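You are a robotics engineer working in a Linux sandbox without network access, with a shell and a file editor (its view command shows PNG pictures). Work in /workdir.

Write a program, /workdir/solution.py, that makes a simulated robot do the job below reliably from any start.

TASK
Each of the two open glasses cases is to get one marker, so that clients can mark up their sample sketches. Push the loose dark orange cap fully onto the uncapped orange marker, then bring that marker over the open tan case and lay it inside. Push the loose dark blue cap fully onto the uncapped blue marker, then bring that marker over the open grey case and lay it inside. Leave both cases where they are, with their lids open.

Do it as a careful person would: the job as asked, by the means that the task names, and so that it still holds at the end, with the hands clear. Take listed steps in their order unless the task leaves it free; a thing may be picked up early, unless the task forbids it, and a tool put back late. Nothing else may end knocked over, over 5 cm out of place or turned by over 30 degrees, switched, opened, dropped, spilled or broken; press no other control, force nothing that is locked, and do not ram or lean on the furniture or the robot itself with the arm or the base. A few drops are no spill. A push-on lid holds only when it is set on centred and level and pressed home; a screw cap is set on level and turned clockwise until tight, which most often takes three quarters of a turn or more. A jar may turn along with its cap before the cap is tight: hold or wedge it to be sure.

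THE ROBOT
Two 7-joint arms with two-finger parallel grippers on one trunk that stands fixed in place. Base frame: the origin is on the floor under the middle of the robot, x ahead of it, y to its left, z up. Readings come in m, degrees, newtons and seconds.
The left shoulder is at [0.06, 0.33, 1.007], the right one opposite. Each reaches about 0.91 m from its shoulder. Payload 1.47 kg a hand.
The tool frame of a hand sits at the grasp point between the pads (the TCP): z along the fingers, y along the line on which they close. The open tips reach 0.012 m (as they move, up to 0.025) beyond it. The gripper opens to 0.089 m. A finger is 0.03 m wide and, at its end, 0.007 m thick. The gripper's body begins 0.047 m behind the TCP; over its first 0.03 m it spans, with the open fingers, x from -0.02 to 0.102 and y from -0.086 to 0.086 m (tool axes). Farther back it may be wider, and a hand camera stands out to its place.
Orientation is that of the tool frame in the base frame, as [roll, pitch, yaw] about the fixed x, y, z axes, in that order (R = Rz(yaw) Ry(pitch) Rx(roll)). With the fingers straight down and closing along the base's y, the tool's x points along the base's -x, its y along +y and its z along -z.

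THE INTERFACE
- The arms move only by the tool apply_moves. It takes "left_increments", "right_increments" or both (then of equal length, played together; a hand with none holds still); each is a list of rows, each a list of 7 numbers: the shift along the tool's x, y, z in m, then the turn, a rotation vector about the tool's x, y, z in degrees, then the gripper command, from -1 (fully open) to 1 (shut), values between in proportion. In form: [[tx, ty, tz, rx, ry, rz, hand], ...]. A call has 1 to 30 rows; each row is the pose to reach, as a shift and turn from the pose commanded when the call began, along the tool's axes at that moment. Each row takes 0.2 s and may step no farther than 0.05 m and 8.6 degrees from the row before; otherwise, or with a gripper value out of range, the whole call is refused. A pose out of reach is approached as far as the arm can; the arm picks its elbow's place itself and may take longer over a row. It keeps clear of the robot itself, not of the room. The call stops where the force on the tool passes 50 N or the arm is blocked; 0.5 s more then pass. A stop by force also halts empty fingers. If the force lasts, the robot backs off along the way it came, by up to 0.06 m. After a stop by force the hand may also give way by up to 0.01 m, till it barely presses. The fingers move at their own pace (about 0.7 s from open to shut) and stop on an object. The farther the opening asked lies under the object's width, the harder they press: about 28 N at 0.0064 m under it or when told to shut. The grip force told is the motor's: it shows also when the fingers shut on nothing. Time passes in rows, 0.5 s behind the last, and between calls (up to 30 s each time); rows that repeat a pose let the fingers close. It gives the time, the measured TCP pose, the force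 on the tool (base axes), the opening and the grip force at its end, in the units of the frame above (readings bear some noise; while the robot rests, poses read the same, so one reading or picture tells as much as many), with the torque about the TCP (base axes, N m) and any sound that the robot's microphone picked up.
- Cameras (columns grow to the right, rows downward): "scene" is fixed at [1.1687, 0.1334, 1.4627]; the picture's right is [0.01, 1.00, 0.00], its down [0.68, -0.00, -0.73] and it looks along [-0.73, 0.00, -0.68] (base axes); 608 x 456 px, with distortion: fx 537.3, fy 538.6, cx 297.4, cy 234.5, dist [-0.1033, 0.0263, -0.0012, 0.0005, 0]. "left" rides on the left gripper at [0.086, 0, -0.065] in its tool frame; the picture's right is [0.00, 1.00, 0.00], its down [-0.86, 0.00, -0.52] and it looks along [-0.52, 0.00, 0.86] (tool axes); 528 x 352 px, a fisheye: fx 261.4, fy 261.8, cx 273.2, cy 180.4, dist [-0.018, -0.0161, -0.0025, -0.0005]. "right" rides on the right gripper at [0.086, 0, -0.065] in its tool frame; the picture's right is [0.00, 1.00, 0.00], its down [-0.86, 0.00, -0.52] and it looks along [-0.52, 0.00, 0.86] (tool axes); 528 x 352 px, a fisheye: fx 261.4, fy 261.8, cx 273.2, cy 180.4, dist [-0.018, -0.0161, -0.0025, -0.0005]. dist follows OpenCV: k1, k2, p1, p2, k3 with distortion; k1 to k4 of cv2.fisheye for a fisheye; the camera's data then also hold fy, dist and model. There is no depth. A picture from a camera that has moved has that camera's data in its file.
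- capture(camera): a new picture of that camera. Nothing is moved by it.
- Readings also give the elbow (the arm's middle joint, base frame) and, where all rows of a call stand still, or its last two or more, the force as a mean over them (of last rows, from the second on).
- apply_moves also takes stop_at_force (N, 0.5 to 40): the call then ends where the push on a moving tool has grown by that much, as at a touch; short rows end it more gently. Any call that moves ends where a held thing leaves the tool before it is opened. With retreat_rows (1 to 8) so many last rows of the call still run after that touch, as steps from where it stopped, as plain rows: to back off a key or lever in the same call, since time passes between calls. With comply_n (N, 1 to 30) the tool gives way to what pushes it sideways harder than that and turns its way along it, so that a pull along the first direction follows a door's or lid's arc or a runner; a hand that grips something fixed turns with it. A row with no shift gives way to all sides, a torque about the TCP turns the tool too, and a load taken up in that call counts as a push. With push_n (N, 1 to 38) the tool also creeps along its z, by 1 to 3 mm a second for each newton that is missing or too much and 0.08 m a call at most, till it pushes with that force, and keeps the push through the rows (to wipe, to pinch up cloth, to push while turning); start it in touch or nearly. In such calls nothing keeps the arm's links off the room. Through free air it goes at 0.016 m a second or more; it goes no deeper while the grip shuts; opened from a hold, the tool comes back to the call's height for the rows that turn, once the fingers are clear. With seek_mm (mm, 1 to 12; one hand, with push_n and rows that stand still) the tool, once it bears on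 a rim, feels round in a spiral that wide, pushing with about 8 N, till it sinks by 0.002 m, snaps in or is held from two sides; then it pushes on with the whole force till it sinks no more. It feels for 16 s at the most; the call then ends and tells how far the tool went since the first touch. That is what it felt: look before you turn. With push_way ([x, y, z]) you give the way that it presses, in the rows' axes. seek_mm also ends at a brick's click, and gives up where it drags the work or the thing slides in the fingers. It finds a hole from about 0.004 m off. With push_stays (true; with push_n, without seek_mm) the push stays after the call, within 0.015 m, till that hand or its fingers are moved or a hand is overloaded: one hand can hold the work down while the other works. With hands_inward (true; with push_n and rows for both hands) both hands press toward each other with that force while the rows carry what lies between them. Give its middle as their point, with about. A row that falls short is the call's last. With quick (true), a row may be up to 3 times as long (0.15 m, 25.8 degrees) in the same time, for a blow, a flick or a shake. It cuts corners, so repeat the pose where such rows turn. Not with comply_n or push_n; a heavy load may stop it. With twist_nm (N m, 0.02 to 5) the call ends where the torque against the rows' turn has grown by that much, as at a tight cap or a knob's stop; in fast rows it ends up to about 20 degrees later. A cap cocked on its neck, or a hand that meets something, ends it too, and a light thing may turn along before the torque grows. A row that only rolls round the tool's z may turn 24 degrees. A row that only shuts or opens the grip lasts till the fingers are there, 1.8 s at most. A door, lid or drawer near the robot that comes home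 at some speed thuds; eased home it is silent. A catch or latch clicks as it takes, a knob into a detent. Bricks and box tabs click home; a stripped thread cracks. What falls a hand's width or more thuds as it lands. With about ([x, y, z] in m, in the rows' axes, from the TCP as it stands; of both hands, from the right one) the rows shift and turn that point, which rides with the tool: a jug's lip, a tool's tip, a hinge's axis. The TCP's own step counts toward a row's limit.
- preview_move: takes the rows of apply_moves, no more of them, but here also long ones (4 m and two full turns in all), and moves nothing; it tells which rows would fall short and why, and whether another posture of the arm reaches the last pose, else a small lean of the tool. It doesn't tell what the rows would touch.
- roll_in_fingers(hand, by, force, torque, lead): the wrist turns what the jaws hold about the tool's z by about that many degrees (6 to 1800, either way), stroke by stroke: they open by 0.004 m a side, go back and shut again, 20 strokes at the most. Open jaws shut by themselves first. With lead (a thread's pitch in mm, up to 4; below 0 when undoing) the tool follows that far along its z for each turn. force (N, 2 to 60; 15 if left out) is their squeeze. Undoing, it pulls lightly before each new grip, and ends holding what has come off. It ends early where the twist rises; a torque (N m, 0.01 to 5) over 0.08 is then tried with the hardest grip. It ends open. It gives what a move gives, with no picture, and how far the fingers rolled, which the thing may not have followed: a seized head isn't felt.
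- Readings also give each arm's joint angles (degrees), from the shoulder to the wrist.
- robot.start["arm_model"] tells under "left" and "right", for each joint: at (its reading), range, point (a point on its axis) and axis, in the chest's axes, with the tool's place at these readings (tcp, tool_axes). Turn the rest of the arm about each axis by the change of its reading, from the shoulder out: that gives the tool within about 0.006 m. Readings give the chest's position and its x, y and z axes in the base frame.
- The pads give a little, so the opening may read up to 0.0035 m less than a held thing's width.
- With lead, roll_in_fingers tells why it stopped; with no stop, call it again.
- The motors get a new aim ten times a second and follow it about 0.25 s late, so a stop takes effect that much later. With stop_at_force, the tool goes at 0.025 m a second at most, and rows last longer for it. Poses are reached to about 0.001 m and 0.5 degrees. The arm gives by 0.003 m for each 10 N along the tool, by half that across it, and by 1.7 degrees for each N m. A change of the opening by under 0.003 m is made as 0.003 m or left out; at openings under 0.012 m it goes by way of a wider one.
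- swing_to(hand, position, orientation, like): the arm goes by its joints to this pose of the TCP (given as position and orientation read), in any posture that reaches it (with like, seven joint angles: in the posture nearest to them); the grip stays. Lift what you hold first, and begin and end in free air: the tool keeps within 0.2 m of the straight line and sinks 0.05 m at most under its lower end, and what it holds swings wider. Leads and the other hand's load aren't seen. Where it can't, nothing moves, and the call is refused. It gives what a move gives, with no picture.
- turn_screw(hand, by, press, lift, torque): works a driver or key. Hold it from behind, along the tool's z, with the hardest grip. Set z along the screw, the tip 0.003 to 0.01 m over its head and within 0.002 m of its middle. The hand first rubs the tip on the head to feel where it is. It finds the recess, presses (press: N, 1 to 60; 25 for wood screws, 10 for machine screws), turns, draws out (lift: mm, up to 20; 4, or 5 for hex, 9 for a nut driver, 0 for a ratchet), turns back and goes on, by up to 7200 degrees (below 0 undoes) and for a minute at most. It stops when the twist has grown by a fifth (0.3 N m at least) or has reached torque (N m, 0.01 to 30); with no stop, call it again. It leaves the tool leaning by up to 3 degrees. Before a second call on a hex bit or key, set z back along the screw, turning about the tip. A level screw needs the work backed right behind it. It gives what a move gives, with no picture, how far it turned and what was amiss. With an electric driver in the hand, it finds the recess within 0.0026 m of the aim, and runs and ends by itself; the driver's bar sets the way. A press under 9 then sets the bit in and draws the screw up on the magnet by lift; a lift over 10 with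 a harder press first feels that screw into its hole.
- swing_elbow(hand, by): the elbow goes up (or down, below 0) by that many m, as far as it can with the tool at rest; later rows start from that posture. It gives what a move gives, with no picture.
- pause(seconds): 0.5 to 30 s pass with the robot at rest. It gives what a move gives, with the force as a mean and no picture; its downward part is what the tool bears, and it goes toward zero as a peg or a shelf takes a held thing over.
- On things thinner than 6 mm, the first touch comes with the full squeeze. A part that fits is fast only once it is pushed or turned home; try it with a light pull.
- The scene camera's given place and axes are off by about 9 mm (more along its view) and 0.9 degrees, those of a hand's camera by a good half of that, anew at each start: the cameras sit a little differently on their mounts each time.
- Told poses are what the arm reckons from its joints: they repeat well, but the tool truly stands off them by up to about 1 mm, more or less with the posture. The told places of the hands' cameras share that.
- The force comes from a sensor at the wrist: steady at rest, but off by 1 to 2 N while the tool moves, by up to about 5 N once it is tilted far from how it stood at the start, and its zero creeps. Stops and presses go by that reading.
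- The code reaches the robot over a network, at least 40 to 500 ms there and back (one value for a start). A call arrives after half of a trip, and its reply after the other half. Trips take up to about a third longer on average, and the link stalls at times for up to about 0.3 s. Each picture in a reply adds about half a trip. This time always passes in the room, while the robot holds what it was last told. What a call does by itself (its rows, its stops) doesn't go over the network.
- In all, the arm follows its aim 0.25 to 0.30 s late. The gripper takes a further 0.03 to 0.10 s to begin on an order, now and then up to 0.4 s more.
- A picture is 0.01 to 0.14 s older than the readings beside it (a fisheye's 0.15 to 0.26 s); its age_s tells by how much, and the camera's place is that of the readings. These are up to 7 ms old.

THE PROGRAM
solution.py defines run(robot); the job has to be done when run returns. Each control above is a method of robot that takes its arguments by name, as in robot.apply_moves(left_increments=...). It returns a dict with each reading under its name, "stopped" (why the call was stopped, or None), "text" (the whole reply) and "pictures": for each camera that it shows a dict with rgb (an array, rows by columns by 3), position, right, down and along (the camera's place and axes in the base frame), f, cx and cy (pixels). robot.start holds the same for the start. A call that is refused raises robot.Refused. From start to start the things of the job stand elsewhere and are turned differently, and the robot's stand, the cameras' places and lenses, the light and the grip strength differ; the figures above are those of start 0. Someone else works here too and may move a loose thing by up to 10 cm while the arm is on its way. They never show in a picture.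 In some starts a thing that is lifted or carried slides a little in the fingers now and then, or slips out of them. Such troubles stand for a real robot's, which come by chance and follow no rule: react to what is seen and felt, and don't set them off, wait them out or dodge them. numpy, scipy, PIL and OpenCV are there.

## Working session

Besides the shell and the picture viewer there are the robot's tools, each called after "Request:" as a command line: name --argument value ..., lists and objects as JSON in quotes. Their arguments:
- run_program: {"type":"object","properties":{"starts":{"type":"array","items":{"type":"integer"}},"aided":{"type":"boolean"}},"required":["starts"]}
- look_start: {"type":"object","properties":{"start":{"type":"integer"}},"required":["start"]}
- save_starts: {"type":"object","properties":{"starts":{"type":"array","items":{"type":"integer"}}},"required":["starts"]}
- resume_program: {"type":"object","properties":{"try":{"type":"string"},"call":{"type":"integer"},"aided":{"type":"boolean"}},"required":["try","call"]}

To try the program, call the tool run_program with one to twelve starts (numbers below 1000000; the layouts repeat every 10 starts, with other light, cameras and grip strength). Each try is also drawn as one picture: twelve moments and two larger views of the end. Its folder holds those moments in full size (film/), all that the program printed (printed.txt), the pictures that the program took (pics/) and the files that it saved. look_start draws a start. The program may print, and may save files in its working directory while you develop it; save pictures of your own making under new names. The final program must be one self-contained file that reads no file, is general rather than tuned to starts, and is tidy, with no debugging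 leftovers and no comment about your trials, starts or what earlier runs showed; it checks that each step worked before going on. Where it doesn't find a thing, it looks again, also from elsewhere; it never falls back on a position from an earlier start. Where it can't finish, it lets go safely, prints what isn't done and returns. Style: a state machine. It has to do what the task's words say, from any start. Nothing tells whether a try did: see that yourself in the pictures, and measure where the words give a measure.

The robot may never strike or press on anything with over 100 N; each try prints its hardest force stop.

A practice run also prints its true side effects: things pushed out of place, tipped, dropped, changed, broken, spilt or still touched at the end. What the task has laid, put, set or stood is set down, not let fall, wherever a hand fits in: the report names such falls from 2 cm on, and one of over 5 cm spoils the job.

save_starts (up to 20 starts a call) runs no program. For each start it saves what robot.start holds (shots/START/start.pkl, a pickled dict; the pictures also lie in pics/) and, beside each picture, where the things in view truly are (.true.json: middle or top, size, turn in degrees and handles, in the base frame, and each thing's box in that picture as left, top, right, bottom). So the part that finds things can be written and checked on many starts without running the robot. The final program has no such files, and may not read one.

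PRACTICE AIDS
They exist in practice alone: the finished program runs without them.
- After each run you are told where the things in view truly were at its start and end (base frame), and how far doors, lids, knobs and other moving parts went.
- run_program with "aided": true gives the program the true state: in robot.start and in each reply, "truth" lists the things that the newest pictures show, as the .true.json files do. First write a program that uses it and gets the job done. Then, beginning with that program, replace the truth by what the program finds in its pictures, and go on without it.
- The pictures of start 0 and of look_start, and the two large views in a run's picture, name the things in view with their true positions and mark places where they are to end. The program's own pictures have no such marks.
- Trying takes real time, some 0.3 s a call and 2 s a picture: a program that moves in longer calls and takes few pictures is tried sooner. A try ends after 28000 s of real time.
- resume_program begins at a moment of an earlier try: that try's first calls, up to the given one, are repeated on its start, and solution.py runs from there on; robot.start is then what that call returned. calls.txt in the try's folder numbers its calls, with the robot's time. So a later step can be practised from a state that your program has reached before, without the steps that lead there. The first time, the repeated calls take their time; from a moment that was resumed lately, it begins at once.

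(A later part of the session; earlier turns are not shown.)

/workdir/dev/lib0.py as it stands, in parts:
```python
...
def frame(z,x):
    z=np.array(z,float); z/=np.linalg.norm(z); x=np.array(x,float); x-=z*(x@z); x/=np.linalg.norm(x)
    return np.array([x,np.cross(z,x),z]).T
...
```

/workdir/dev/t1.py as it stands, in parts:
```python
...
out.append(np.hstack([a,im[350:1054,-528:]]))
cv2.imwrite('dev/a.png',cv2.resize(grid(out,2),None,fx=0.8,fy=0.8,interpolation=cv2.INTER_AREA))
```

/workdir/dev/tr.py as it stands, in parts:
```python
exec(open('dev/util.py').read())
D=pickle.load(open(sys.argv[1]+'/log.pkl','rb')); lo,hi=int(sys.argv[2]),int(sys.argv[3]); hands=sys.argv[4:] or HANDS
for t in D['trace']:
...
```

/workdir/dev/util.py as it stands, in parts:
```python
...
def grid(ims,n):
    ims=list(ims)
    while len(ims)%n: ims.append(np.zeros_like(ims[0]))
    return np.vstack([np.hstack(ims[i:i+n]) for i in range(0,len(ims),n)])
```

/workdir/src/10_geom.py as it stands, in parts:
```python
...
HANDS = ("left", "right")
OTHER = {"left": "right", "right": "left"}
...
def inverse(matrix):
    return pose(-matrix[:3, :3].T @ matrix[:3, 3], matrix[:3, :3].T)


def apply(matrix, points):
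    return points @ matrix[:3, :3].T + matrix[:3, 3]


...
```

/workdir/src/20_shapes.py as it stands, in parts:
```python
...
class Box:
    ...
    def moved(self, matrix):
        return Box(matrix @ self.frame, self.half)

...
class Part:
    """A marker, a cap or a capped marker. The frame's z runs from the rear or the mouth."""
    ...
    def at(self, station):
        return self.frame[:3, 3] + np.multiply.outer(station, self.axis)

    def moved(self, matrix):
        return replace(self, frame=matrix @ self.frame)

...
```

Request:
run_program --starts '[21,23,24,25]' --aided true

```text
start 21: the program ran to its end; ended at 323 s after 237 calls; force stops 0; side effects: none; picture: runs/009_start21/film.png
truly, at the start (base frame, m): carrot orange marker middle [0.695, 0.02, 0.758], turned -90.0 degrees; tan case top [0.593, 0.279, 0.752], turned 72.0 degrees; harbour blue marker middle [0.625, -0.03, 0.758], turned -90.0 degrees; grey case top [0.643, -0.177, 0.752], turned -23.0 degrees; tan case lid middle [0.535, 0.297, 0.808], turned to 100.0 degrees (shut 0.0, open 100.0); tan glasses case middle [0.593, 0.279, 0.761], turned 72.0 degrees; grey case lid middle [0.667, -0.121, 0.808], turned to 100.0 degrees (shut 0.0, open 100.0); harbour blue marker cap middle [0.58, 0.11, 0.769], turned -90.0 degrees; grey glasses case middle [0.643, -0.177, 0.761], turned -23.0 degrees; carrot orange marker cap middle [0.68, 0.1, 0.769], turned -90.0 degrees
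truly, at the end (base frame, m): carrot orange marker middle [0.595, 0.273, 0.76], turned -18.0 degrees; tan case top [0.593, 0.278, 0.752], turned 72.0 degrees; harbour blue marker middle [0.638, -0.177, 0.76], turned -113.0 degrees; grey case top [0.643, -0.177, 0.752], turned -23.0 degrees; tan case lid middle [0.535, 0.297, 0.808], turned to 100.0 degrees (shut 0.0, open 100.0); carrot orange marker cap middle [0.615, 0.334, 0.76], turned 162.0 degrees; tan glasses case middle [0.593, 0.278, 0.761], turned 72.0 degrees; harbour blue marker cap middle [0.697, -0.202, 0.76], turned -113.0 degrees; grey glasses case middle [0.643, -0.177, 0.761], turned -23.0 degrees; grey case lid middle [0.667, -0.121, 0.808], turned to 100.0 degrees (shut 0.0, open 100.0); caliper slide middle [0.827, -0.367, 0.753], slid to 0.0 (shut 0.0, open 0.15); eraser middle [0.83, -0.26, 0.756], turned -20.0 degrees; caliper middle [0.824, -0.434, 0.752], turned -90.0 degrees; black felt pen cap middle [0.886, -0.112, 0.757], turned -120.0 degrees; lens cloth middle [0.97, -0.5, 0.75], its own corners [[0.89, -0.431, 0.75], [0.9, -0.58, 0.75], [1.05, -0.57, 0.75], [1.04, -0.42, 0.75]], 100% lying open; sunglasses sketch middle [1.018, 0.336, 0.75], its own corners [[0.844, 0.368, 0.75], [0.943, 0.176, 0.75], [1.191, 0.304, 0.75], [1.092, 0.496, 0.75]], 100% lying open
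truly, parts that move: tan case lid turns from 0 (shut) to 100 (open) degrees: 100 at the start, 100 to 100 on the way, 100 at the end; grey case lid turns from 0 (shut) to 100 (open) degrees: 100 at the start, 100 to 100 on the way, 100 at the end; caliper slide slides from 0 (shut) to 150 (open) mm: 0 at the start, 0 to 0 on the way, 0 at the end; ruler roller turns from 0 (shut) to 360 (open) degrees: 0.1 at the start, 0.1 to 0.1 on the way, 0.1 at the end
#0 t=0 survey 
#9 t=12 take ('right', ('orange', 'cap'))
#21 t=31 take ('left', ('orange', 'marker'))
   #23 stopped in row 4 (right hand): the held thing left the tool; the commanded pose is now the  []
The orange cap slipped out of the right hand.
#24 t=35 search 
#29 t=42 take ('right', ('orange', 'cap'))
#41 t=62 take ('left', ('orange', 'marker'))
#52 t=81 line_up 
#58 t=89 slip_on 
#81 t=113 press_home 
   #95  snap []
#122 t=167 lay 
#132 t=181 confirm 
#133 t=181 take ('left', ('blue', 'cap'))
#144 t=199 take ('right', ('blue', 'marker'))
#155 t=217 line_up 
#162 t=229 slip_on 
#182 t=249 press_home 
   #196  snap []
#223 t=302 lay 
#234 t=321 confirm 
#235 t=321 finish 
Both markers are capped and lie in their cases.

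start 23: the program ran to its end; ended at 254 s after 152 calls; force stops 0; side effects: marker orange/cap tipped; marker orange is still touched; picture: runs/009_start23/film.png
truly, at the start (base frame, m): carrot orange marker middle [0.695, -0.03, 0.758], turned -90.0 degrees; tan case top [0.688, 0.165, 0.752], turned 80.0 degrees; harbour blue marker middle [0.625, -0.08, 0.758], turned -90.0 degrees; grey case top [0.615, -0.241, 0.752], turned -156.0 degrees; tan case lid middle [0.628, 0.175, 0.808], turned to 100.0 degrees (shut 0.0, open 100.0); grey case lid middle [0.64, -0.297, 0.808], turned to 100.0 degrees (shut 0.0, open 100.0); grey glasses case middle [0.615, -0.241, 0.761], turned -156.0 degrees; harbour blue marker cap middle [0.58, 0.06, 0.769], turned -90.0 degrees; tan glasses case middle [0.688, 0.165, 0.761], turned 80.0 degrees; carrot orange marker cap middle [0.68, 0.05, 0.769], turned -90.0 degrees
truly, at the end (base frame, m): carrot orange marker middle [0.54, 0.399, 0.888], turned -58.0 degrees; tan case top [0.688, 0.165, 0.752], turned 80.0 degrees; harbour blue marker middle [0.625, -0.08, 0.758], turned -90.0 degrees; grey case top [0.615, -0.241, 0.752], turned -156.0 degrees; carrot orange marker cap middle [0.601, 0.398, 0.863], turned -105.0 degrees; grey case lid middle [0.64, -0.297, 0.808], turned to 100.0 degrees (shut 0.0, open 100.0); grey glasses case middle [0.615, -0.241, 0.761], turned -156.0 degrees; tan case lid middle [0.628, 0.175, 0.808], turned to 100.0 degrees (shut 0.0, open 100.0); eraser middle [0.83, -0.31, 0.756], turned -20.0 degrees; caliper slide middle [0.827, -0.417, 0.753], slid to 0.0 (shut 0.0, open 0.15); caliper middle [0.824, -0.484, 0.752], turned -90.0 degrees; tan glasses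 case middle [0.688, 0.165, 0.761], turned 80.0 degrees; black felt pen cap middle [0.886, -0.162, 0.757], turned -120.0 degrees; harbour blue marker cap middle [0.58, 0.06, 0.769], turned -90.0 degrees
truly, parts that move: tan case lid turns from 0 (shut) to 100 (open) degrees: 100 at the start, 100 to 100 on the way, 100 at the end; grey case lid turns from 0 (shut) to 100 (open) degrees: 100 at the start, 100 to 100 on the way, 100 at the end; caliper slide slides from 0 (shut) to 150 (open) mm: 0 at the start, 0 to 0 on the way, 0 at the end; ruler roller turns from 0 (shut) to 360 (open) degrees: 0.1 at the start, 0.1 to 0.1 on the way, 0.1 at the end
#0 t=0 survey 
#9 t=14 take ('right', ('orange', 'cap'))
#22 t=36 take ('left', ('orange', 'marker'))
#36 t=60 line_up 
#43 t=73 slip_on 
#64 t=97 press_home 
#137 t=199 lay 
#137 t=199 lay 
#137 t=199 lay 
#137 t=199 lay 
#137 t=199 lay 
#137 t=199 lay 
#137 t=199 lay 
#137 t=199 lay 
#137 t=199 lay 
#137 t=199 give_up 
#138 t=199 set_down left
#139 t=199 set_down left
#140 t=199 set_down left
#141 t=199 set_down left
#142 t=199 set_down left
#143 t=199 set_down left
#144 t=199 set_down left
#145 t=199 set_down left
#146 t=199 give_up 
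#147 t=199 finish 
Not done: the orange marker does not lie capped in the tan case.
Not done: the blue marker does not lie capped in the grey case.

start 24: the program ran to its end; ended at 1217 s after 1083 calls; force stops 0; side effects: marker orange/cap tipped; picture: runs/009_start24/film.png
truly, at the start (base frame, m): carrot orange marker middle [0.695, -0.03, 0.758], turned -90.0 degrees; harbour blue marker middle [0.625, -0.08, 0.758], turned -90.0 degrees; grey case top [0.54, -0.221, 0.752], turned -90.0 degrees; tan case lid middle [0.548, 0.251, 0.808], turned to 100.0 degrees (shut 0.0, open 100.0); tan glasses case middle [0.577, 0.305, 0.761], turned 152.0 degrees; harbour blue marker cap middle [0.58, 0.06, 0.769], turned -90.0 degrees; grey case lid middle [0.601, -0.221, 0.808], turned to 100.0 degrees (shut 0.0, open 100.0); grey glasses case middle [0.54, -0.221, 0.761], turned -90.0 degrees; carrot orange marker cap middle [0.68, 0.05, 0.769], turned -90.0 degrees
truly, at the end (base frame, m): carrot orange marker middle [0.62, 0.0, 0.758], turned 90.0 degrees; harbour blue marker middle [0.54, -0.227, 0.76], turned -1.0 degrees; tan case lid middle [0.548, 0.251, 0.808], turned to 100.0 degrees (shut 0.0, open 100.0); grey case lid middle [0.601, -0.223, 0.808], turned to 100.0 degrees (shut 0.0, open 100.0); tan glasses case middle [0.577, 0.305, 0.761], turned 152.0 degrees; grey glasses case middle [0.54, -0.223, 0.761], turned -90.0 degrees; harbour blue marker cap middle [0.541, -0.164, 0.76], turned -1.0 degrees; eraser middle [0.83, -0.31, 0.756], turned -20.0 degrees; carrot orange marker cap middle [0.642, -0.102, 0.757], turned 106.0 degrees; caliper slide middle [0.827, -0.417, 0.753], slid to 0.0 (shut 0.0, open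 0.15); caliper middle [0.824, -0.484, 0.752], turned -90.0 degrees; black felt pen cap middle [0.886, -0.162, 0.757], turned -120.0 degrees; sunglasses sketch middle [1.018, 0.286, 0.75], its own corners [[0.844, 0.318, 0.75], [0.943, 0.126, 0.75], [1.191, 0.254, 0.75], [1.092, 0.446, 0.75]], 100% lying open; blank sheet middle [0.884, 0.632, 0.75], its own corners [[0.854, 0.806, 0.75], [0.708, 0.647, 0.75], [0.913, 0.458, 0.75], [1.06, 0.617, 0.75]], 100% lying open
truly, parts that move: tan case lid turns from 0 (shut) to 100 (open) degrees: 100 at the start, 100 to 100 on the way, 100 at the end; grey case lid turns from 0 (shut) to 100 (open) degrees: 100 at the start, 100 to 100 on the way, 100 at the end; caliper slide slides from 0 (shut) to 150 (open) mm: 0 at the start, 0 to 0 on the way, 0 at the end; ruler roller turns from 0 (shut) to 360 (open) degrees: 0.1 at the start, 0.1 to 0.1 on the way, 0.1 at the end
#0 t=0 survey 
#9 t=12 take ('right', ('orange', 'cap'))
#20 t=29 take ('left', ('orange', 'marker'))
   #22 stopped in row 15 (right hand): the held thing left the tool; the commanded pose is now th thud []
The orange cap slipped out of the right hand.
#23 t=35 search 
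#26 t=39 take ('right', ('orange', 'cap'))
#39 t=56 take ('left', ('orange', 'marker'))
#54 t=77 line_up 
#61 t=89 slip_on 
#308 t=333 line_up 
#316 t=342 slip_on 
   #319 stopped in row 9 (right hand): the held thing left the tool; the commanded pose is now the thud []
The orange cap slipped out of the right hand.
#321 t=349 search 
#328 t=362 take ('right', ('orange', 'cap'))
#338 t=380 line_up 
#347 t=395 slip_on 
#596 t=643 line_up 
   #600 stopped in row 7 (right hand): the held thing left the tool; the commanded pose is now the thud []
The orange cap slipped out of the right hand.
#601 t=648 search 
#607 t=657 take ('right', ('orange', 'cap'))
#619 t=677 line_up 
#628 t=692 slip_on 
   #631 stopped in row 8 (right hand): the held thing left the tool; the commanded pose is now the thud []
The orange cap slipped out of the right hand.
#633 t=698 search 
#639 t=708 take ('right', ('orange', 'cap'))
#651 t=727 line_up 
#660 t=744 slip_on 
#892 t=975 line_up 
   #900 stopped in row 8 (right hand): the held thing left the tool; the commanded pose is now the thud []
The orange cap slipped out of the right hand.
#901 t=986 search 
#907 t=995 set_down left
   #912 stopped in row 20 (left hand): the held thing left the tool; the commanded pose is now the  []
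The orange marker slipped out of the left hand.
#913 t=1006 search 
#917 t=1011 take ('left', ('orange', 'cap'))
#917 t=1011 take ('left', ('orange', 'cap'))
#917 t=1011 take ('left', ('orange', 'cap'))
#917 t=1011 take ('left', ('orange', 'cap'))
#917 t=1011 take ('left', ('orange', 'cap'))
#917 t=1011 take ('left', ('orange', 'cap'))
#917 t=1011 take ('left', ('orange', 'cap'))
#917 t=1011 take ('left', ('orange', 'cap'))
#917 t=1011 take ('left', ('orange', 'cap'))
#917 t=1011 give_up 
#917 t=1011 take ('left', ('blue', 'cap'))
#928 t=1029 take ('right', ('blue', 'marker'))
#941 t=1050 line_up 
#948 t=1062 slip_on 
#1033 t=1150 press_home 
   #1047  snap []
#1069 t=1197 lay 
#1079 t=1211 confirm 
#1080 t=1211 finish 
Not done: the orange marker does not lie capped in the tan case.

start 25: the program ran to its end; ended at 905 s after 717 calls; force stops 0; side effects: none; picture: runs/009_start25/film.png
truly, at the start (base frame, m): carrot orange marker middle [0.645, -0.03, 0.758], turned -90.0 degrees; tan case top [0.557, 0.189, 0.752], turned 12.0 degrees; harbour blue marker middle [0.575, -0.08, 0.758], turned -90.0 degrees; grey case top [0.501, -0.255, 0.752], turned -2.0 degrees; grey case lid middle [0.503, -0.194, 0.808], turned to 100.0 degrees (shut 0.0, open 100.0); tan case lid middle [0.544, 0.249, 0.808], turned to 100.0 degrees (shut 0.0, open 100.0); tan glasses case middle [0.557, 0.189, 0.761], turned 12.0 degrees; grey glasses case middle [0.501, -0.255, 0.761], turned -2.0 degrees; harbour blue marker cap middle [0.53, 0.06, 0.769], turned -90.0 degrees; carrot orange marker cap middle [0.63, 0.05, 0.769], turned -90.0 degrees; eraser middle [0.78, -0.31, 0.756], turned -20.0 degrees
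truly, at the end (base frame, m): carrot orange marker middle [0.593, 0.0, 0.758], turned -90.0 degrees; tan case top [0.557, 0.189, 0.752], turned 12.0 degrees; harbour blue marker middle [0.496, -0.256, 0.76], turned -92.0 degrees; grey case top [0.5, -0.255, 0.752], turned -2.0 degrees; tan case lid middle [0.544, 0.249, 0.808], turned to 100.0 degrees (shut 0.0, open 100.0); harbour blue marker cap middle [0.56, -0.258, 0.76], turned -92.0 degrees; grey case lid middle [0.502, -0.194, 0.808], turned to 100.0 degrees (shut 0.0, open 100.0); grey glasses case middle [0.5, -0.255, 0.761], turned -2.0 degrees; tan glasses case middle [0.557, 0.189, 0.761], turned 12.0 degrees; eraser middle [0.78, -0.31, 0.756], turned -20.0 degrees; caliper slide middle [0.777, -0.417, 0.753], slid to 0.0 (shut 0.0, open 0.15); carrot orange marker cap middle [0.592, 0.058, 0.769], turned -166.0 degrees; caliper middle [0.774, -0.484, 0.752], turned -90.0 degrees; black felt pen cap middle [0.836, -0.162, 0.757], turned -120.0 degrees; sunglasses sketch middle [0.968, 0.286, 0.75], its own corners [[0.794, 0.318, 0.75], [0.893, 0.126, 0.75], [1.141, 0.254, 0.75], [1.042, 0.446, 0.75]], 100% lying open
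truly, parts that move: grey case lid turns from 0 (shut) to 100 (open) degrees: 100 at the start, 100 to 100 on the way, 100 at the end; tan case lid turns from 0 (shut) to 100 (open) degrees: 100 at the start, 100 to 100 on the way, 100 at the end; caliper slide slides from 0 (shut) to 150 (open) mm: 0 at the start, 0 to 0 on the way, 0 at the end; ruler roller turns from 0 (shut) to 360 (open) degrees: 0.1 at the start, 0.1 to 0.1 on the way, 0.1 at the end
#0 t=0 survey 
#9 t=12 take ('right', ('orange', 'cap'))
#22 t=31 take ('left', ('orange', 'marker'))
#34 t=51 line_up 
#41 t=62 slip_on 
#62 t=83 press_home 
#112 t=151 line_up 
#120 t=160 slip_on 
#164 t=206 press_home 
#208 t=266 line_up 
#216 t=275 slip_on 
#237 t=296 press_home 
#278 t=350 line_up 
#286 t=358 slip_on 
#306 t=378 press_home 
#356 t=445 line_up 
#364 t=453 slip_on 
#385 t=474 press_home 
#426 t=529 line_up 
#434 t=537 slip_on 
#455 t=558 press_home 
#507 t=628 line_up 
#515 t=636 slip_on 
#534 t=654 press_home 
#584 t=721 give_up 
#603 t=753 take ('left', ('blue', 'cap'))
#616 t=773 take ('right', ('blue', 'marker'))
#629 t=794 line_up 
#636 t=803 slip_on 
#659 t=827 press_home 
   #681  snap []
#703 t=885 lay 
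#714 t=903 confirm 
#715 t=903 finish 
Not done: the orange marker does not lie capped in the tan case.
```

```bash
cd /workdir && cat > dev/press.py <<'E'
exec(open('dev/util.py').read())
D=pickle.load(open(sys.argv[1]+'/log.pkl','rb')); lo,hi=int(sys.argv[2]),int(sys.argv[3]); col=sys.argv[4] if len(sys.argv)>4 else 'orange'
N={'orange':'carrot orange marker','blue':'harbour blue marker'}[col]
mh='left' if col=='orange' else 'right'; ch=OTHER[mh]
for t in D['trace']:
    if lo<=t['n']<=hi and (t['name']=='pause' or t['heard']):
        tr={x['name']:x for x in t['truth']}; m,k=tr.get(N),tr.get(N+' cap')
        b=t['belief']['held']
        if not(b[mh] and b[ch]): continue
        M=Part(*b[mh]).moved(t['T'][mh]); K=Part(*b[ch]).moved(t['T'][ch])
        F=(np.array(t['F'][ch])-t['F'][mh])/2
        s='%d %s depth %.1f push %.1f lat %.1f w %.1f %.1f G %.0f %.0f'%(t['n'],t['state'],1000*(M.at(.15)-K.at(0))@M.axis,F@M.axis,np.linalg.norm(np.cross(F,M.axis)),t['w'][mh]*1000,t['w'][ch]*1000,t['G'][mh],t['G'][ch])
        if m and k: s+=' dist %.1f Merr %s Kerr %s'%(1000*np.linalg.norm(np.subtract(m['centre'],k['centre'])),np.round(1000*(m['centre']-M.middle)@M.frame[:3,:3]),np.round(1000*(k['centre']-K.middle)@M.frame[:3,:3]))
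        print(s,t['heard'] or '')
E
python3 dev/press.py runs/009_start25 55 112; echo; python3 dev/press.py runs/009_start25 659 703 blue; echo;  python3 dev/press.py runs/009_start23 64 137
```

```text
58 slip_on depth 4.3 push 0.1 lat 0.4 w 15.2 14.7 G 28 28 dist 90.9 Merr [-0.  0. -1.] Kerr [-0. -1.  0.] 
60 slip_on depth 13.5 push 0.3 lat 0.3 w 15.2 14.7 G 28 28 dist 81.7 Merr [-0.  0. -1.] Kerr [-0. -1.  0.] 
62 slip_on depth 25.2 push 0.1 lat 0.7 w 15.2 14.7 G 28 28 dist 69.7 Merr [-0.  0. -1.] Kerr [ 0. -0. -0.] 
63 press_home depth 25.2 push 0.1 lat 0.9 w 15.2 14.7 G 28 28 dist 69.7 Merr [-0.  0. -1.] Kerr [ 0. -0. -0.] 
65 press_home depth 29.1 push 0.4 lat 0.6 w 15.2 14.7 G 28 28 dist 66.1 Merr [-0.  0. -0.] Kerr [ 0. -0.  0.] 
67 press_home depth 30.4 push 3.7 lat 0.3 w 15.2 14.7 G 28 28 dist 64.7 Merr [-0. -0. -0.] Kerr [ 0. -1.  0.] 
69 press_home depth 30.5 push 6.2 lat 0.7 w 15.2 14.7 G 28 28 dist 64.5 Merr [-1. -0. -0.] Kerr [0. 0. 0.] 
71 press_home depth 30.6 push 8.1 lat 1.2 w 15.2 14.7 G 28 28 dist 65.3 Merr [-0. -0. -1.] Kerr [-0. -0.  0.] 
73 press_home depth 30.3 push 10.6 lat 1.6 w 15.2 14.7 G 28 28 dist 64.5 Merr [-0.  0. -0.] Kerr [0. 0. 0.] 
75 press_home depth 30.6 push 13.0 lat 2.1 w 15.2 14.7 G 27 27 dist 64.6 Merr [-0.  0. -1.] Kerr [-0. -0. -0.] 
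77 press_home depth 30.7 push 15.6 lat 3.6 w 15.2 14.7 G 28 28 dist 64.5 Merr [-1. -1. -1.] Kerr [-0.  1.  0.] 
79 press_home depth 30.9 push 18.4 lat 4.1 w 15.2 14.7 G 27 28 dist 65.2 Merr [-1. -0. -1.] Kerr [ 0. -0.  1.] 
81 press_home depth 31.1 push 20.5 lat 4.3 w 15.2 14.7 G 28 28 dist 63.9 Merr [-0. -0. -0.] Kerr [-1. -0. -0.] 
83 press_home depth 31.8 push 22.6 lat 5.7 w 15.2 14.7 G 28 28 dist 65.3 Merr [-0. -0. -1.] Kerr [ 0. -0.  1.] 
85 press_home depth 35.4 push 22.8 lat 5.2 w 15.2 14.7 G 28 28 dist 64.6 Merr [-1.  0. -1.] Kerr [ 1. -1.  5.] 
87 press_home depth 39.3 push 22.9 lat 5.1 w 15.2 15.2 G 27 28 dist 64.6 Merr [-1.  0. -1.] Kerr [ 2. -1.  9.] 
89 press_home depth 43.8 push 22.4 lat 4.2 w 15.2 15.6 G 28 28 dist 64.5 Merr [-0. -0. -0.] Kerr [ 3. -0. 13.] 
91 press_home depth 44.2 push 24.3 lat 4.4 w 15.2 15.6 G 27 28 dist 65.2 Merr [-1. -0. -1.] Kerr [ 3. -1. 14.] 
93 press_home depth 44.2 push 27.3 lat 5.9 w 15.2 15.6 G 28 28 dist 63.9 Merr [-0.  0. -1.] Kerr [ 3. -1. 13.] 
94 press_home depth 44.2 push 27.3 lat 5.8 w 15.2 15.6 G 28 28 dist 63.9 Merr [-0.  0. -1.] Kerr [ 3. -1. 13.] 
96 press_home depth 44.5 push 6.9 lat 6.4 w 15.2 15.6 G 28 28 dist 65.3 Merr [-0.  0. -1.] Kerr [ 3. -1. 14.] 
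98 press_home depth 44.3 push 3.0 lat 3.1 w 15.2 15.6 G 28 28 dist 65.3 Merr [-0.  0. -2.] Kerr [ 3. -0. 13.] 
100 press_home depth 44.4 push 0.4 lat 1.6 w 15.2 15.6 G 28 28 dist 65.3 Merr [-0.  1. -1.] Kerr [ 3.  0. 14.] 
102 press_home depth 44.1 push 0.3 lat 0.3 w 15.2 15.6 G 28 28 dist 65.3 Merr [-0.  1. -1.] Kerr [ 3.  0. 14.] 
104 press_home depth 41.8 push 0.3 lat 0.5 w 15.2 15.6 G 28 28 dist 67.5 Merr [-0.  1. -1.] Kerr [ 3.  0. 14.] 
106 press_home depth 40.1 push 0.4 lat 0.5 w 15.2 15.6 G 28 28 dist 68.9 Merr [-0.  0. -1.] Kerr [ 3. -0. 13.] 
107 press_home depth 40.1 push 0.3 lat 0.7 w 15.2 15.6 G 28 28 dist 68.9 Merr [-0.  0. -1.] Kerr [ 3. -0. 13.] 
109 press_home depth 40.0 push 0.2 lat 1.2 w 15.2 15.6 G 28 28 dist 68.9 Merr [-0.  0. -1.] Kerr [ 2.  0. 14.] 

659 slip_on depth 24.7 push 0.7 lat 0.5 w 15.2 14.5 G 28 28 dist 64.5 Merr [-1. -0. -0.] Kerr [ 0.  0. -5.] 
660 press_home depth 24.7 push 0.9 lat 0.4 w 15.2 14.5 G 28 28 dist 64.5 Merr [-1. -0. -0.] Kerr [ 0.  0. -5.] 
662 press_home depth 24.2 push 4.9 lat 1.8 w 15.2 14.5 G 28 28 dist 63.9 Merr [0. 0. 1.] Kerr [-0.  0. -6.] 
664 press_home depth 24.3 push 6.9 lat 2.5 w 15.2 14.5 G 28 28 dist 65.3 Merr [ 0.  0. -0.] Kerr [-0. -0. -5.] 
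666 press_home depth 24.4 push 9.4 lat 3.5 w 15.2 14.5 G 28 28 dist 64.6 Merr [-0.  0.  0.] Kerr [ 1. -0. -5.] 
668 press_home depth 24.5 push 11.7 lat 3.2 w 15.2 14.5 G 28 28 dist 64.5 Merr [ 0. -0.  0.] Kerr [ 0.  1. -5.] 
670 press_home depth 24.5 push 14.0 lat 3.5 w 15.2 14.5 G 28 28 dist 64.6 Merr [0. 1. 0.] Kerr [ 0. -0. -5.] 
672 press_home depth 24.8 push 16.4 lat 4.5 w 15.2 14.5 G 28 28 dist 63.8 Merr [-0. -0.  0.] Kerr [-0. -0. -5.] 
674 press_home depth 24.7 push 19.0 lat 5.5 w 15.2 14.5 G 28 28 dist 64.5 Merr [ 0. -0.  0.] Kerr [-0.  0. -5.] 
676 press_home depth 24.8 push 21.0 lat 5.6 w 15.2 14.5 G 28 28 dist 64.5 Merr [ 0. -0. -1.] Kerr [ 1.  0. -6.] 
678 press_home depth 25.3 push 23.3 lat 6.8 w 15.2 14.5 G 28 28 dist 64.6 Merr [-0.  0. -0.] Kerr [ 1.  0. -5.] 
680 press_home depth 25.0 push 25.6 lat 6.9 w 15.2 14.5 G 28 28 dist 63.8 Merr [-0. -0.  0.] Kerr [ 0. -0. -5.] 
681 press_home depth 37.9 push 20.3 lat 4.6 w 15.2 14.7 G 28 28 dist 63.1 Merr [-0.  1. -1.] Kerr [-1. -0.  6.] snap
682 press_home depth 37.9 push 20.2 lat 4.7 w 15.2 14.7 G 28 28 dist 63.1 Merr [-0.  1. -1.] Kerr [-1. -0.  6.] 
683 press_home depth 37.9 push 20.2 lat 4.5 w 15.2 14.7 G 28 28 dist 63.1 Merr [-0.  1. -1.] Kerr [-1. -0.  6.] 
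685 press_home depth 38.1 push 6.3 lat 2.9 w 15.2 14.7 G 28 28 dist 63.8 Merr [ 0.  0. -1.] Kerr [-2.  1.  6.] 
687 press_home depth 38.0 push 3.4 lat 0.6 w 15.2 14.7 G 28 28 dist 63.8 Merr [-0. -0. -1.] Kerr [-1. -0.  6.] 
689 press_home depth 37.9 push 1.7 lat 1.5 w 15.2 14.7 G 28 28 dist 63.1 Merr [ 0.  0. -1.] Kerr [-2.  0.  6.] 
691 press_home depth 37.9 push 1.0 lat 1.6 w 15.2 14.7 G 28 29 dist 63.1 Merr [-0.  0. -0.] Kerr [-2. -0.  6.] 
694 press_home depth 37.7 push -3.4 lat 1.2 w 15.2 14.7 G 28 28 dist 63.1 Merr [-0.  0. -0.] Kerr [-1.  0.  6.] 
695 press_home depth 37.6 push -3.6 lat 1.1 w 15.2 14.7 G 28 28 dist 63.1 Merr [-0.  0. -0.] Kerr [-1.  0.  6.] 
697 press_home depth 37.7 push 3.2 lat 0.6 w 15.2 14.7 G 28 28 dist 63.8 Merr [ 0. -0. -1.] Kerr [-2.  0.  6.] 
699 press_home depth 37.9 push 1.3 lat 0.2 w 15.2 14.7 G 28 28 dist 63.8 Merr [ 0. -0. -1.] Kerr [-2.  1.  6.] 

64 slip_on depth 24.5 push -0.8 lat 1.1 w 15.6 14.4 G 25 25 dist 68.7 Merr [0. 0. 1.] Kerr [ 0. -0. -1.] 
65 press_home depth 24.5 push -0.9 lat 1.2 w 15.6 14.4 G 25 25 dist 68.7 Merr [0. 0. 1.] Kerr [ 0. -0. -1.] 
67 press_home depth 28.7 push -0.2 lat 1.3 w 15.6 14.4 G 24 25 dist 64.6 Merr [0. 1. 1.] Kerr [-0. -1. -0.] 
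69 press_home depth 28.9 push 2.5 lat 1.6 w 15.6 14.4 G 25 25 dist 64.6 Merr [0. 0. 1.] Kerr [ 0. -0. -0.] 
71 press_home depth 28.7 push 4.8 lat 1.7 w 15.6 14.4 G 24 25 dist 65.8 Merr [ 0. -0.  0.] Kerr [-0. -0.  0.] 
73 press_home depth 28.9 push 7.3 lat 1.9 w 15.6 14.4 G 25 25 dist 64.9 Merr [0. 0. 1.] Kerr [ 0.  0. -0.] 
75 press_home depth 29.1 push 9.8 lat 1.9 w 15.6 14.4 G 25 25 dist 64.6 Merr [1. 0. 1.] Kerr [-0. -0. -0.] 
77 press_home depth 29.2 push 12.4 lat 2.3 w 15.6 14.4 G 25 25 dist 65.3 Merr [ 0.  0. -0.] Kerr [-0.  0. -0.] 
79 press_home depth 29.4 push 14.7 lat 2.3 w 15.2 14.4 G 25 25 dist 64.1 Merr [ 1. -0.  1.] Kerr [-0. -0. -0.] 
81 press_home depth 31.2 push 16.1 lat 1.8 w 15.2 14.4 G 25 25 dist 65.0 Merr [1. 0. 1.] Kerr [-0. -0.  2.] 
83 press_home depth 34.8 push 16.2 lat 2.1 w 15.2 14.8 G 25 25 dist 65.3 Merr [-0. -0.  1.] Kerr [ 0. -0.  6.] 
85 press_home depth 40.0 push 15.1 lat 2.2 w 15.2 15.2 G 25 25 dist 64.6 Merr [0. 0. 0.] Kerr [ 0. -0. 11.] 
87 press_home depth 43.4 push 15.5 lat 1.9 w 15.2 15.2 G 25 25 dist 64.6 Merr [1. 0. 0.] Kerr [ 1. -0. 14.] 
89 press_home depth 46.9 push 15.7 lat 1.9 w 15.2 15.6 G 25 25 dist 64.6 Merr [1. 0. 1.] Kerr [ 1. -1. 17.] 
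91 press_home depth 47.4 push 17.6 lat 1.9 w 15.2 15.6 G 25 25 dist 64.6 Merr [0. 1. 0.] Kerr [ 1. -1. 18.] 
93 press_home depth 47.8 push 19.9 lat 2.0 w 15.2 15.6 G 25 26 dist 64.1 Merr [ 1. -0.  1.] Kerr [ 1. -1. 18.] 
95 press_home depth 48.4 push 22.5 lat 2.0 w 15.2 15.6 G 25 25 dist 64.1 Merr [ 0. -0.  1.] Kerr [ 1. -1. 19.] 
97 press_home depth 59.9 push 17.9 lat 1.9 w 15.2 15.2 G 25 25 dist 69.4 Merr [ 0. -0. -2.] Kerr [-0. -0. 33.] 
99 press_home depth 62.4 push 19.1 lat 2.1 w 15.2 15.2 G 25 25 dist 66.5 Merr [ 0. -1. -2.] Kerr [ 0. -1. 32.] 
101 press_home depth 64.7 push 20.0 lat 2.3 w 15.2 15.2 G 25 25 dist 64.6 Merr [ 0.  0. -2.] Kerr [ 1. -1. 33.] 
103 press_home depth 65.0 push 22.3 lat 2.2 w 15.2 15.2 G 25 25 dist 65.3 Merr [ 1. -0. -3.] Kerr [ 1. -1. 33.] 
105 press_home depth 65.2 push 24.3 lat 2.8 w 15.2 15.2 G 25 25 dist 64.6 Merr [ 0.  0. -3.] Kerr [ 1. -1. 32.] 
107 press_home depth 76.9 push 19.4 lat 1.9 w 15.2 15.2 G 25 25 dist 65.3 Merr [  0.   0. -11.] Kerr [ 1. -0. 37.] 
109 press_home depth 77.7 push 22.0 lat 2.2 w 15.2 15.2 G 25 25 dist 65.3 Merr [  1.   0. -12.] Kerr [ 2. -1. 37.] 
111 press_home depth 77.6 push 23.9 lat 2.6 w 15.2 15.2 G 25 25 dist 64.8 Merr [  1.  -0. -11.] Kerr [ 2. -0. 37.] 
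113 press_home depth 78.3 push 25.9 lat 2.6 w 15.2 15.2 G 25 25 dist 64.1 Merr [  1.   0. -11.] Kerr [ 1. -1. 37.] 
114 press_home depth 78.3 push 25.9 lat 2.6 w 15.2 15.2 G 25 25 dist 64.1 Merr [  1.   0. -11.] Kerr [ 1. -1. 37.] 
116 press_home depth 78.6 push 7.1 lat 0.9 w 15.2 15.2 G 25 24 dist 65.8 Merr [  0.   0. -12.] Kerr [ 1. -1. 38.] 
118 press_home depth 78.8 push 2.1 lat 0.3 w 15.2 15.2 G 25 26 dist 64.6 Merr [  0.   0. -11.] Kerr [ 1. -0. 38.] 
120 press_home depth 78.8 push -0.6 lat 0.1 w 15.2 15.2 G 24 25 dist 64.6 Merr [  0.   0. -11.] Kerr [ 1. -0. 38.] 
122 press_home depth 78.9 push -1.2 lat 1.9 w 15.6 15.2 G 25 25 dist 65.0 Merr [  1.   0. -11.] Kerr [ 0. -1. 38.] 
125 press_home depth 79.1 push -3.8 lat 0.8 w 15.6 15.2 G 24 24 dist 65.1 Merr [  1.  -0. -12.] Kerr [ 1. -1. 38.] 
126 press_home depth 79.1 push -3.7 lat 0.9 w 15.6 15.2 G 26 25 dist 64.6 Merr [  1.  -0. -12.] Kerr [ 0. -0. 37.] 
128 press_home depth 78.9 push 1.4 lat 1.8 w 15.2 15.2 G 25 25 dist 64.6 Merr [  1.   0. -11.] Kerr [ 0. -0. 38.] 
130 press_home depth 78.9 push -2.4 lat 2.4 w 15.2 15.2 G 25 26 dist 64.6 Merr [  1.  -0. -11.] Kerr [ 1. -1. 38.] 
132 press_home depth 79.0 push 0.2 lat 0.6 w 15.2 15.2 G 25 25 dist 64.9 Merr [  0.  -1. -11.] Kerr [ 1. -0. 38.] 
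134 press_home depth 78.7 push -2.2 lat 2.9 w 15.2 15.2 G 25 25 dist 64.6 Merr [  1.   0. -11.] Kerr [ 1. -0. 38.] 
```

```bash
cd /workdir && cat > dev/slips.py <<'E'
exec(open('dev/util.py').read())
NM={'orange':'carrot orange marker','blue':'harbour blue marker'}
for run_ in sys.argv[1:]:
    D=pickle.load(open(run_+'/log.pkl','rb')); T=D['trace']; print(run_)
    for h in HANDS:
        dist=0; prev=None; last=None; t0=0
        for i,t in enumerate(T):
            b=t['belief']['held'][h] if t['belief'] else None
            if not b: 
                if prev is not None: print('  ',h,'end after %.2f m %.0f s'%(dist,t['clock']-t0))
                prev=None; last=None; dist=0; continue
            if prev is None: t0=t['clock']; print('  ',h,'#%d holds'%t['n'],b[:2])
            else: dist+=np.linalg.norm(t['T'][h][:3,3]-prev[:3,3])
            prev=t['T'][h]
            nm=NM[b[1]]+(' cap' if b[0]=='cap' else ''); x=[x for x in t['truth'] if x['name']==nm]
            if t['stopped'] and 'left the tool' in t['stopped'] and h+' hand' in t['stopped']:
                nxt=next(([y for y in u['truth'] if y['name']==nm][0] for u in T[i+1:] if any(y['name']==nm for y in u['truth'])),None)
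                print('      DROP #%d %s after %.2f m %.0f s at'%(t['n'],t['state'],dist,t['clock']-t0),np.round(prev[:3,3],3),'w %.1f'%(t['w'][h]*1000),'->',nxt and (nxt['centre'],nxt['tilt'])); continue
            if x and t['state']!='press_home':
                c=apply(inverse(prev),np.array(x[0]['centre']))
                if last is not None and np.linalg.norm(c-last)>0.002: print('      slide #%d %s after %.2f m'%(t['n'],t['state'],dist),np.round((c-last)*1000))
                last=c
            else: last=last if t['state']!='press_home' else None
E
python3 dev/slips.py runs/009_start21 runs/009_start23 runs/009_start24 runs/009_start25 runs/008_start2; python3 - <<'E'
import pickle,numpy as np
np.set_printoptions(precision=3,suppress=True)
s=pickle.load(open('/workdir/shots/0/start.pkl','rb'))
for h in('left','right'):
    for k,v in s['arm_model'][h].items(): print(h,k,np.round(v,3).tolist())
E
```

```text
runs/009_start21
   left #52 holds ('marker', 'orange')
      slide #131 lay after 0.57 m [-0.  1.  3.]
   left end after 0.57 m 101 s
   left #144 holds ('cap', 'blue')
      slide #162 line_up after 0.65 m [0. 0. 3.]
   left end after 0.77 m 98 s
   right #21 holds ('cap', 'orange')
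      DROP #23 take after 0.09 m 2 s at [0.66 0.08 0.92] w 0.0 -> ([0.704, 0.102, 0.757], 92)
   right end after 0.09 m 4 s
   right #41 holds ('cap', 'orange')
   right end after 0.95 m 100 s
   right #155 holds ('marker', 'blue')
      slide #233 lay after 0.33 m [-1. -1.  2.]
   right end after 0.33 m 104 s
runs/009_start23
   left #36 holds ('marker', 'orange')
   right #22 holds ('cap', 'orange')
   right end after 0.82 m 161 s
runs/009_start24
   left #54 holds ('marker', 'orange')
      DROP #912 set_down after 3.64 m 927 s at [0.636 0.    0.808] w 0.0 -> ([0.62, 0.0, 0.758], 90)
   left end after 3.64 m 930 s
   left #928 holds ('cap', 'blue')
      slide #930 take after 0.35 m [0. 0. 3.]
   left end after 0.89 m 163 s
   right #20 holds ('cap', 'orange')
      DROP #22 take after 0.37 m 4 s at [ 0.695 -0.32   0.911] w 0.0 -> ([0.675, -0.323, 0.757], 92)
   right end after 0.37 m 6 s
   right #39 holds ('cap', 'orange')
      DROP #319 slip_on after 1.52 m 288 s at [0.62  0.009 0.883] w 0.0 -> ([0.604, -0.01, 0.757], 92)
      slide #320 slip_on after 1.52 m [-17.  94.  65.]
   right end after 1.52 m 292 s
   right #338 holds ('cap', 'orange')
      DROP #600 line_up after 1.18 m 266 s at [ 0.591 -0.143  0.901] w 0.0 -> ([0.625, 0.053, 0.757], 92)
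   right end after 1.18 m 268 s
   right #619 holds ('cap', 'orange')
      DROP #631 slip_on after 0.78 m 18 s at [ 0.541 -0.009  0.885] w 0.0 -> ([0.569, -0.002, 0.757], 92)
      slide #632 slip_on after 0.78 m [21. 58. 97.]
   right end after 0.78 m 22 s
   right #651 holds ('cap', 'orange')
      DROP #900 line_up after 1.54 m 257 s at [ 0.613 -0.178  0.904] w 0.0 -> ([0.642, -0.102, 0.757], 92)
   right end after 1.54 m 259 s
   right #941 holds ('marker', 'blue')
      slide #1078 lay after 0.39 m [-0.  2.  2.]
   right end after 0.39 m 161 s
runs/009_start25
   left #34 holds ('marker', 'orange')
   left end after 0.68 m 687 s
   left #616 holds ('cap', 'blue')
      slide #618 take after 0.27 m [ 0. -0.  5.]
   left end after 0.64 m 107 s
   right #22 holds ('cap', 'orange')
      slide #601 give_up after 6.33 m [ 3.  4. 15.]
   right end after 6.33 m 722 s
   right #629 holds ('marker', 'blue')
      slide #713 lay after 0.47 m [-0. -1.  3.]
   right end after 0.47 m 109 s
runs/008_start2
   left #36 holds ('marker', 'orange')
      slide #40 line_up after 0.09 m [-4.  2. -4.]
      slide #114 set_down after 0.27 m [ 2. -1.  2.]
   left end after 0.30 m 103 s
   left #127 holds ('capped', 'orange')
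      slide #130 lay after 0.28 m [-3.  5.  0.]
      slide #136 lay after 0.34 m [0. 2. 3.]
   left end after 0.34 m 15 s
   left #149 holds ('cap', 'blue')
      slide #167 line_up after 0.55 m [ 2.  0. -2.]
   left end after 0.79 m 166 s
   right #20 holds ('cap', 'orange')
   right end after 0.71 m 106 s
   right #160 holds ('marker', 'blue')
   right end after 0.33 m 172 s
left at [36.74, -25.18, -16.85, 128.87, -7.33, 75.46, -156.76]
left range [[-175.0, 175.0], [-116.0, 118.0], [-175.0, 175.0], [-3.0, 181.0], [-175.0, 175.0], [-95.0, 178.0], [-175.0, 175.0]]
left point [[0.06, 0.33, 0.0], [0.06, 0.33, 0.0], [-0.04, 0.405, 0.265], [0.006, 0.39, 0.286], [0.332, 0.26, 0.275], [0.332, 0.26, 0.275], [0.402, 0.23, 0.178]]
left axis [[0.0, 0.0, -1.0], [0.598, 0.801, 0.0], [0.341, -0.254, -0.905], [0.362, 0.924, -0.123], [-0.889, 0.382, 0.251], [0.395, 0.919, 0.0], [-0.0, -0.0, 1.0]]Traceback (most recent call last):
  File "<stdin>", line 5, in <module>
    return _wrapfunc(a, 'round', decimals=decimals, out=out)
    return _wrapit(obj, method, *args, **kwds)
    result = getattr(arr, method)(*args, **kwds)
numpy._core._exceptions._UFuncOutputCastingError: Cannot cast ufunc 'multiply' output from dtype('float64') to dtype('bool') with casting rule 'same_kind'
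```

```bash
cd /workdir && cat > dev/show.py <<'E'
exec(open('dev/util.py').read())
ims=[]
for a in sys.argv[2:]:
    r,idx=a.split(':'); D=pickle.load(open(glob.glob('runs/*'+r)[-1]+'/log.pkl','rb'))
    for i in idx.split(','):
        l=D['pics'][int(i)]; im=np.ascontiguousarray(l['pic']['rgb'][...,::-1]); cv2.putText(im,'%s %s %s #%d'%(r,i,l['tag'],l['n']),(5,15),0,0.45,(0,255,0)); ims.append(im)
cv2.imwrite('dev/a.png',grid(ims,int(sys.argv[1])))
E
python3 dev/show.py 3 009_start21:2,6,8 009_start23:4,8,10 009_start24:3,14,17 009_start25:7,8,10
```

```text
(no output)
```

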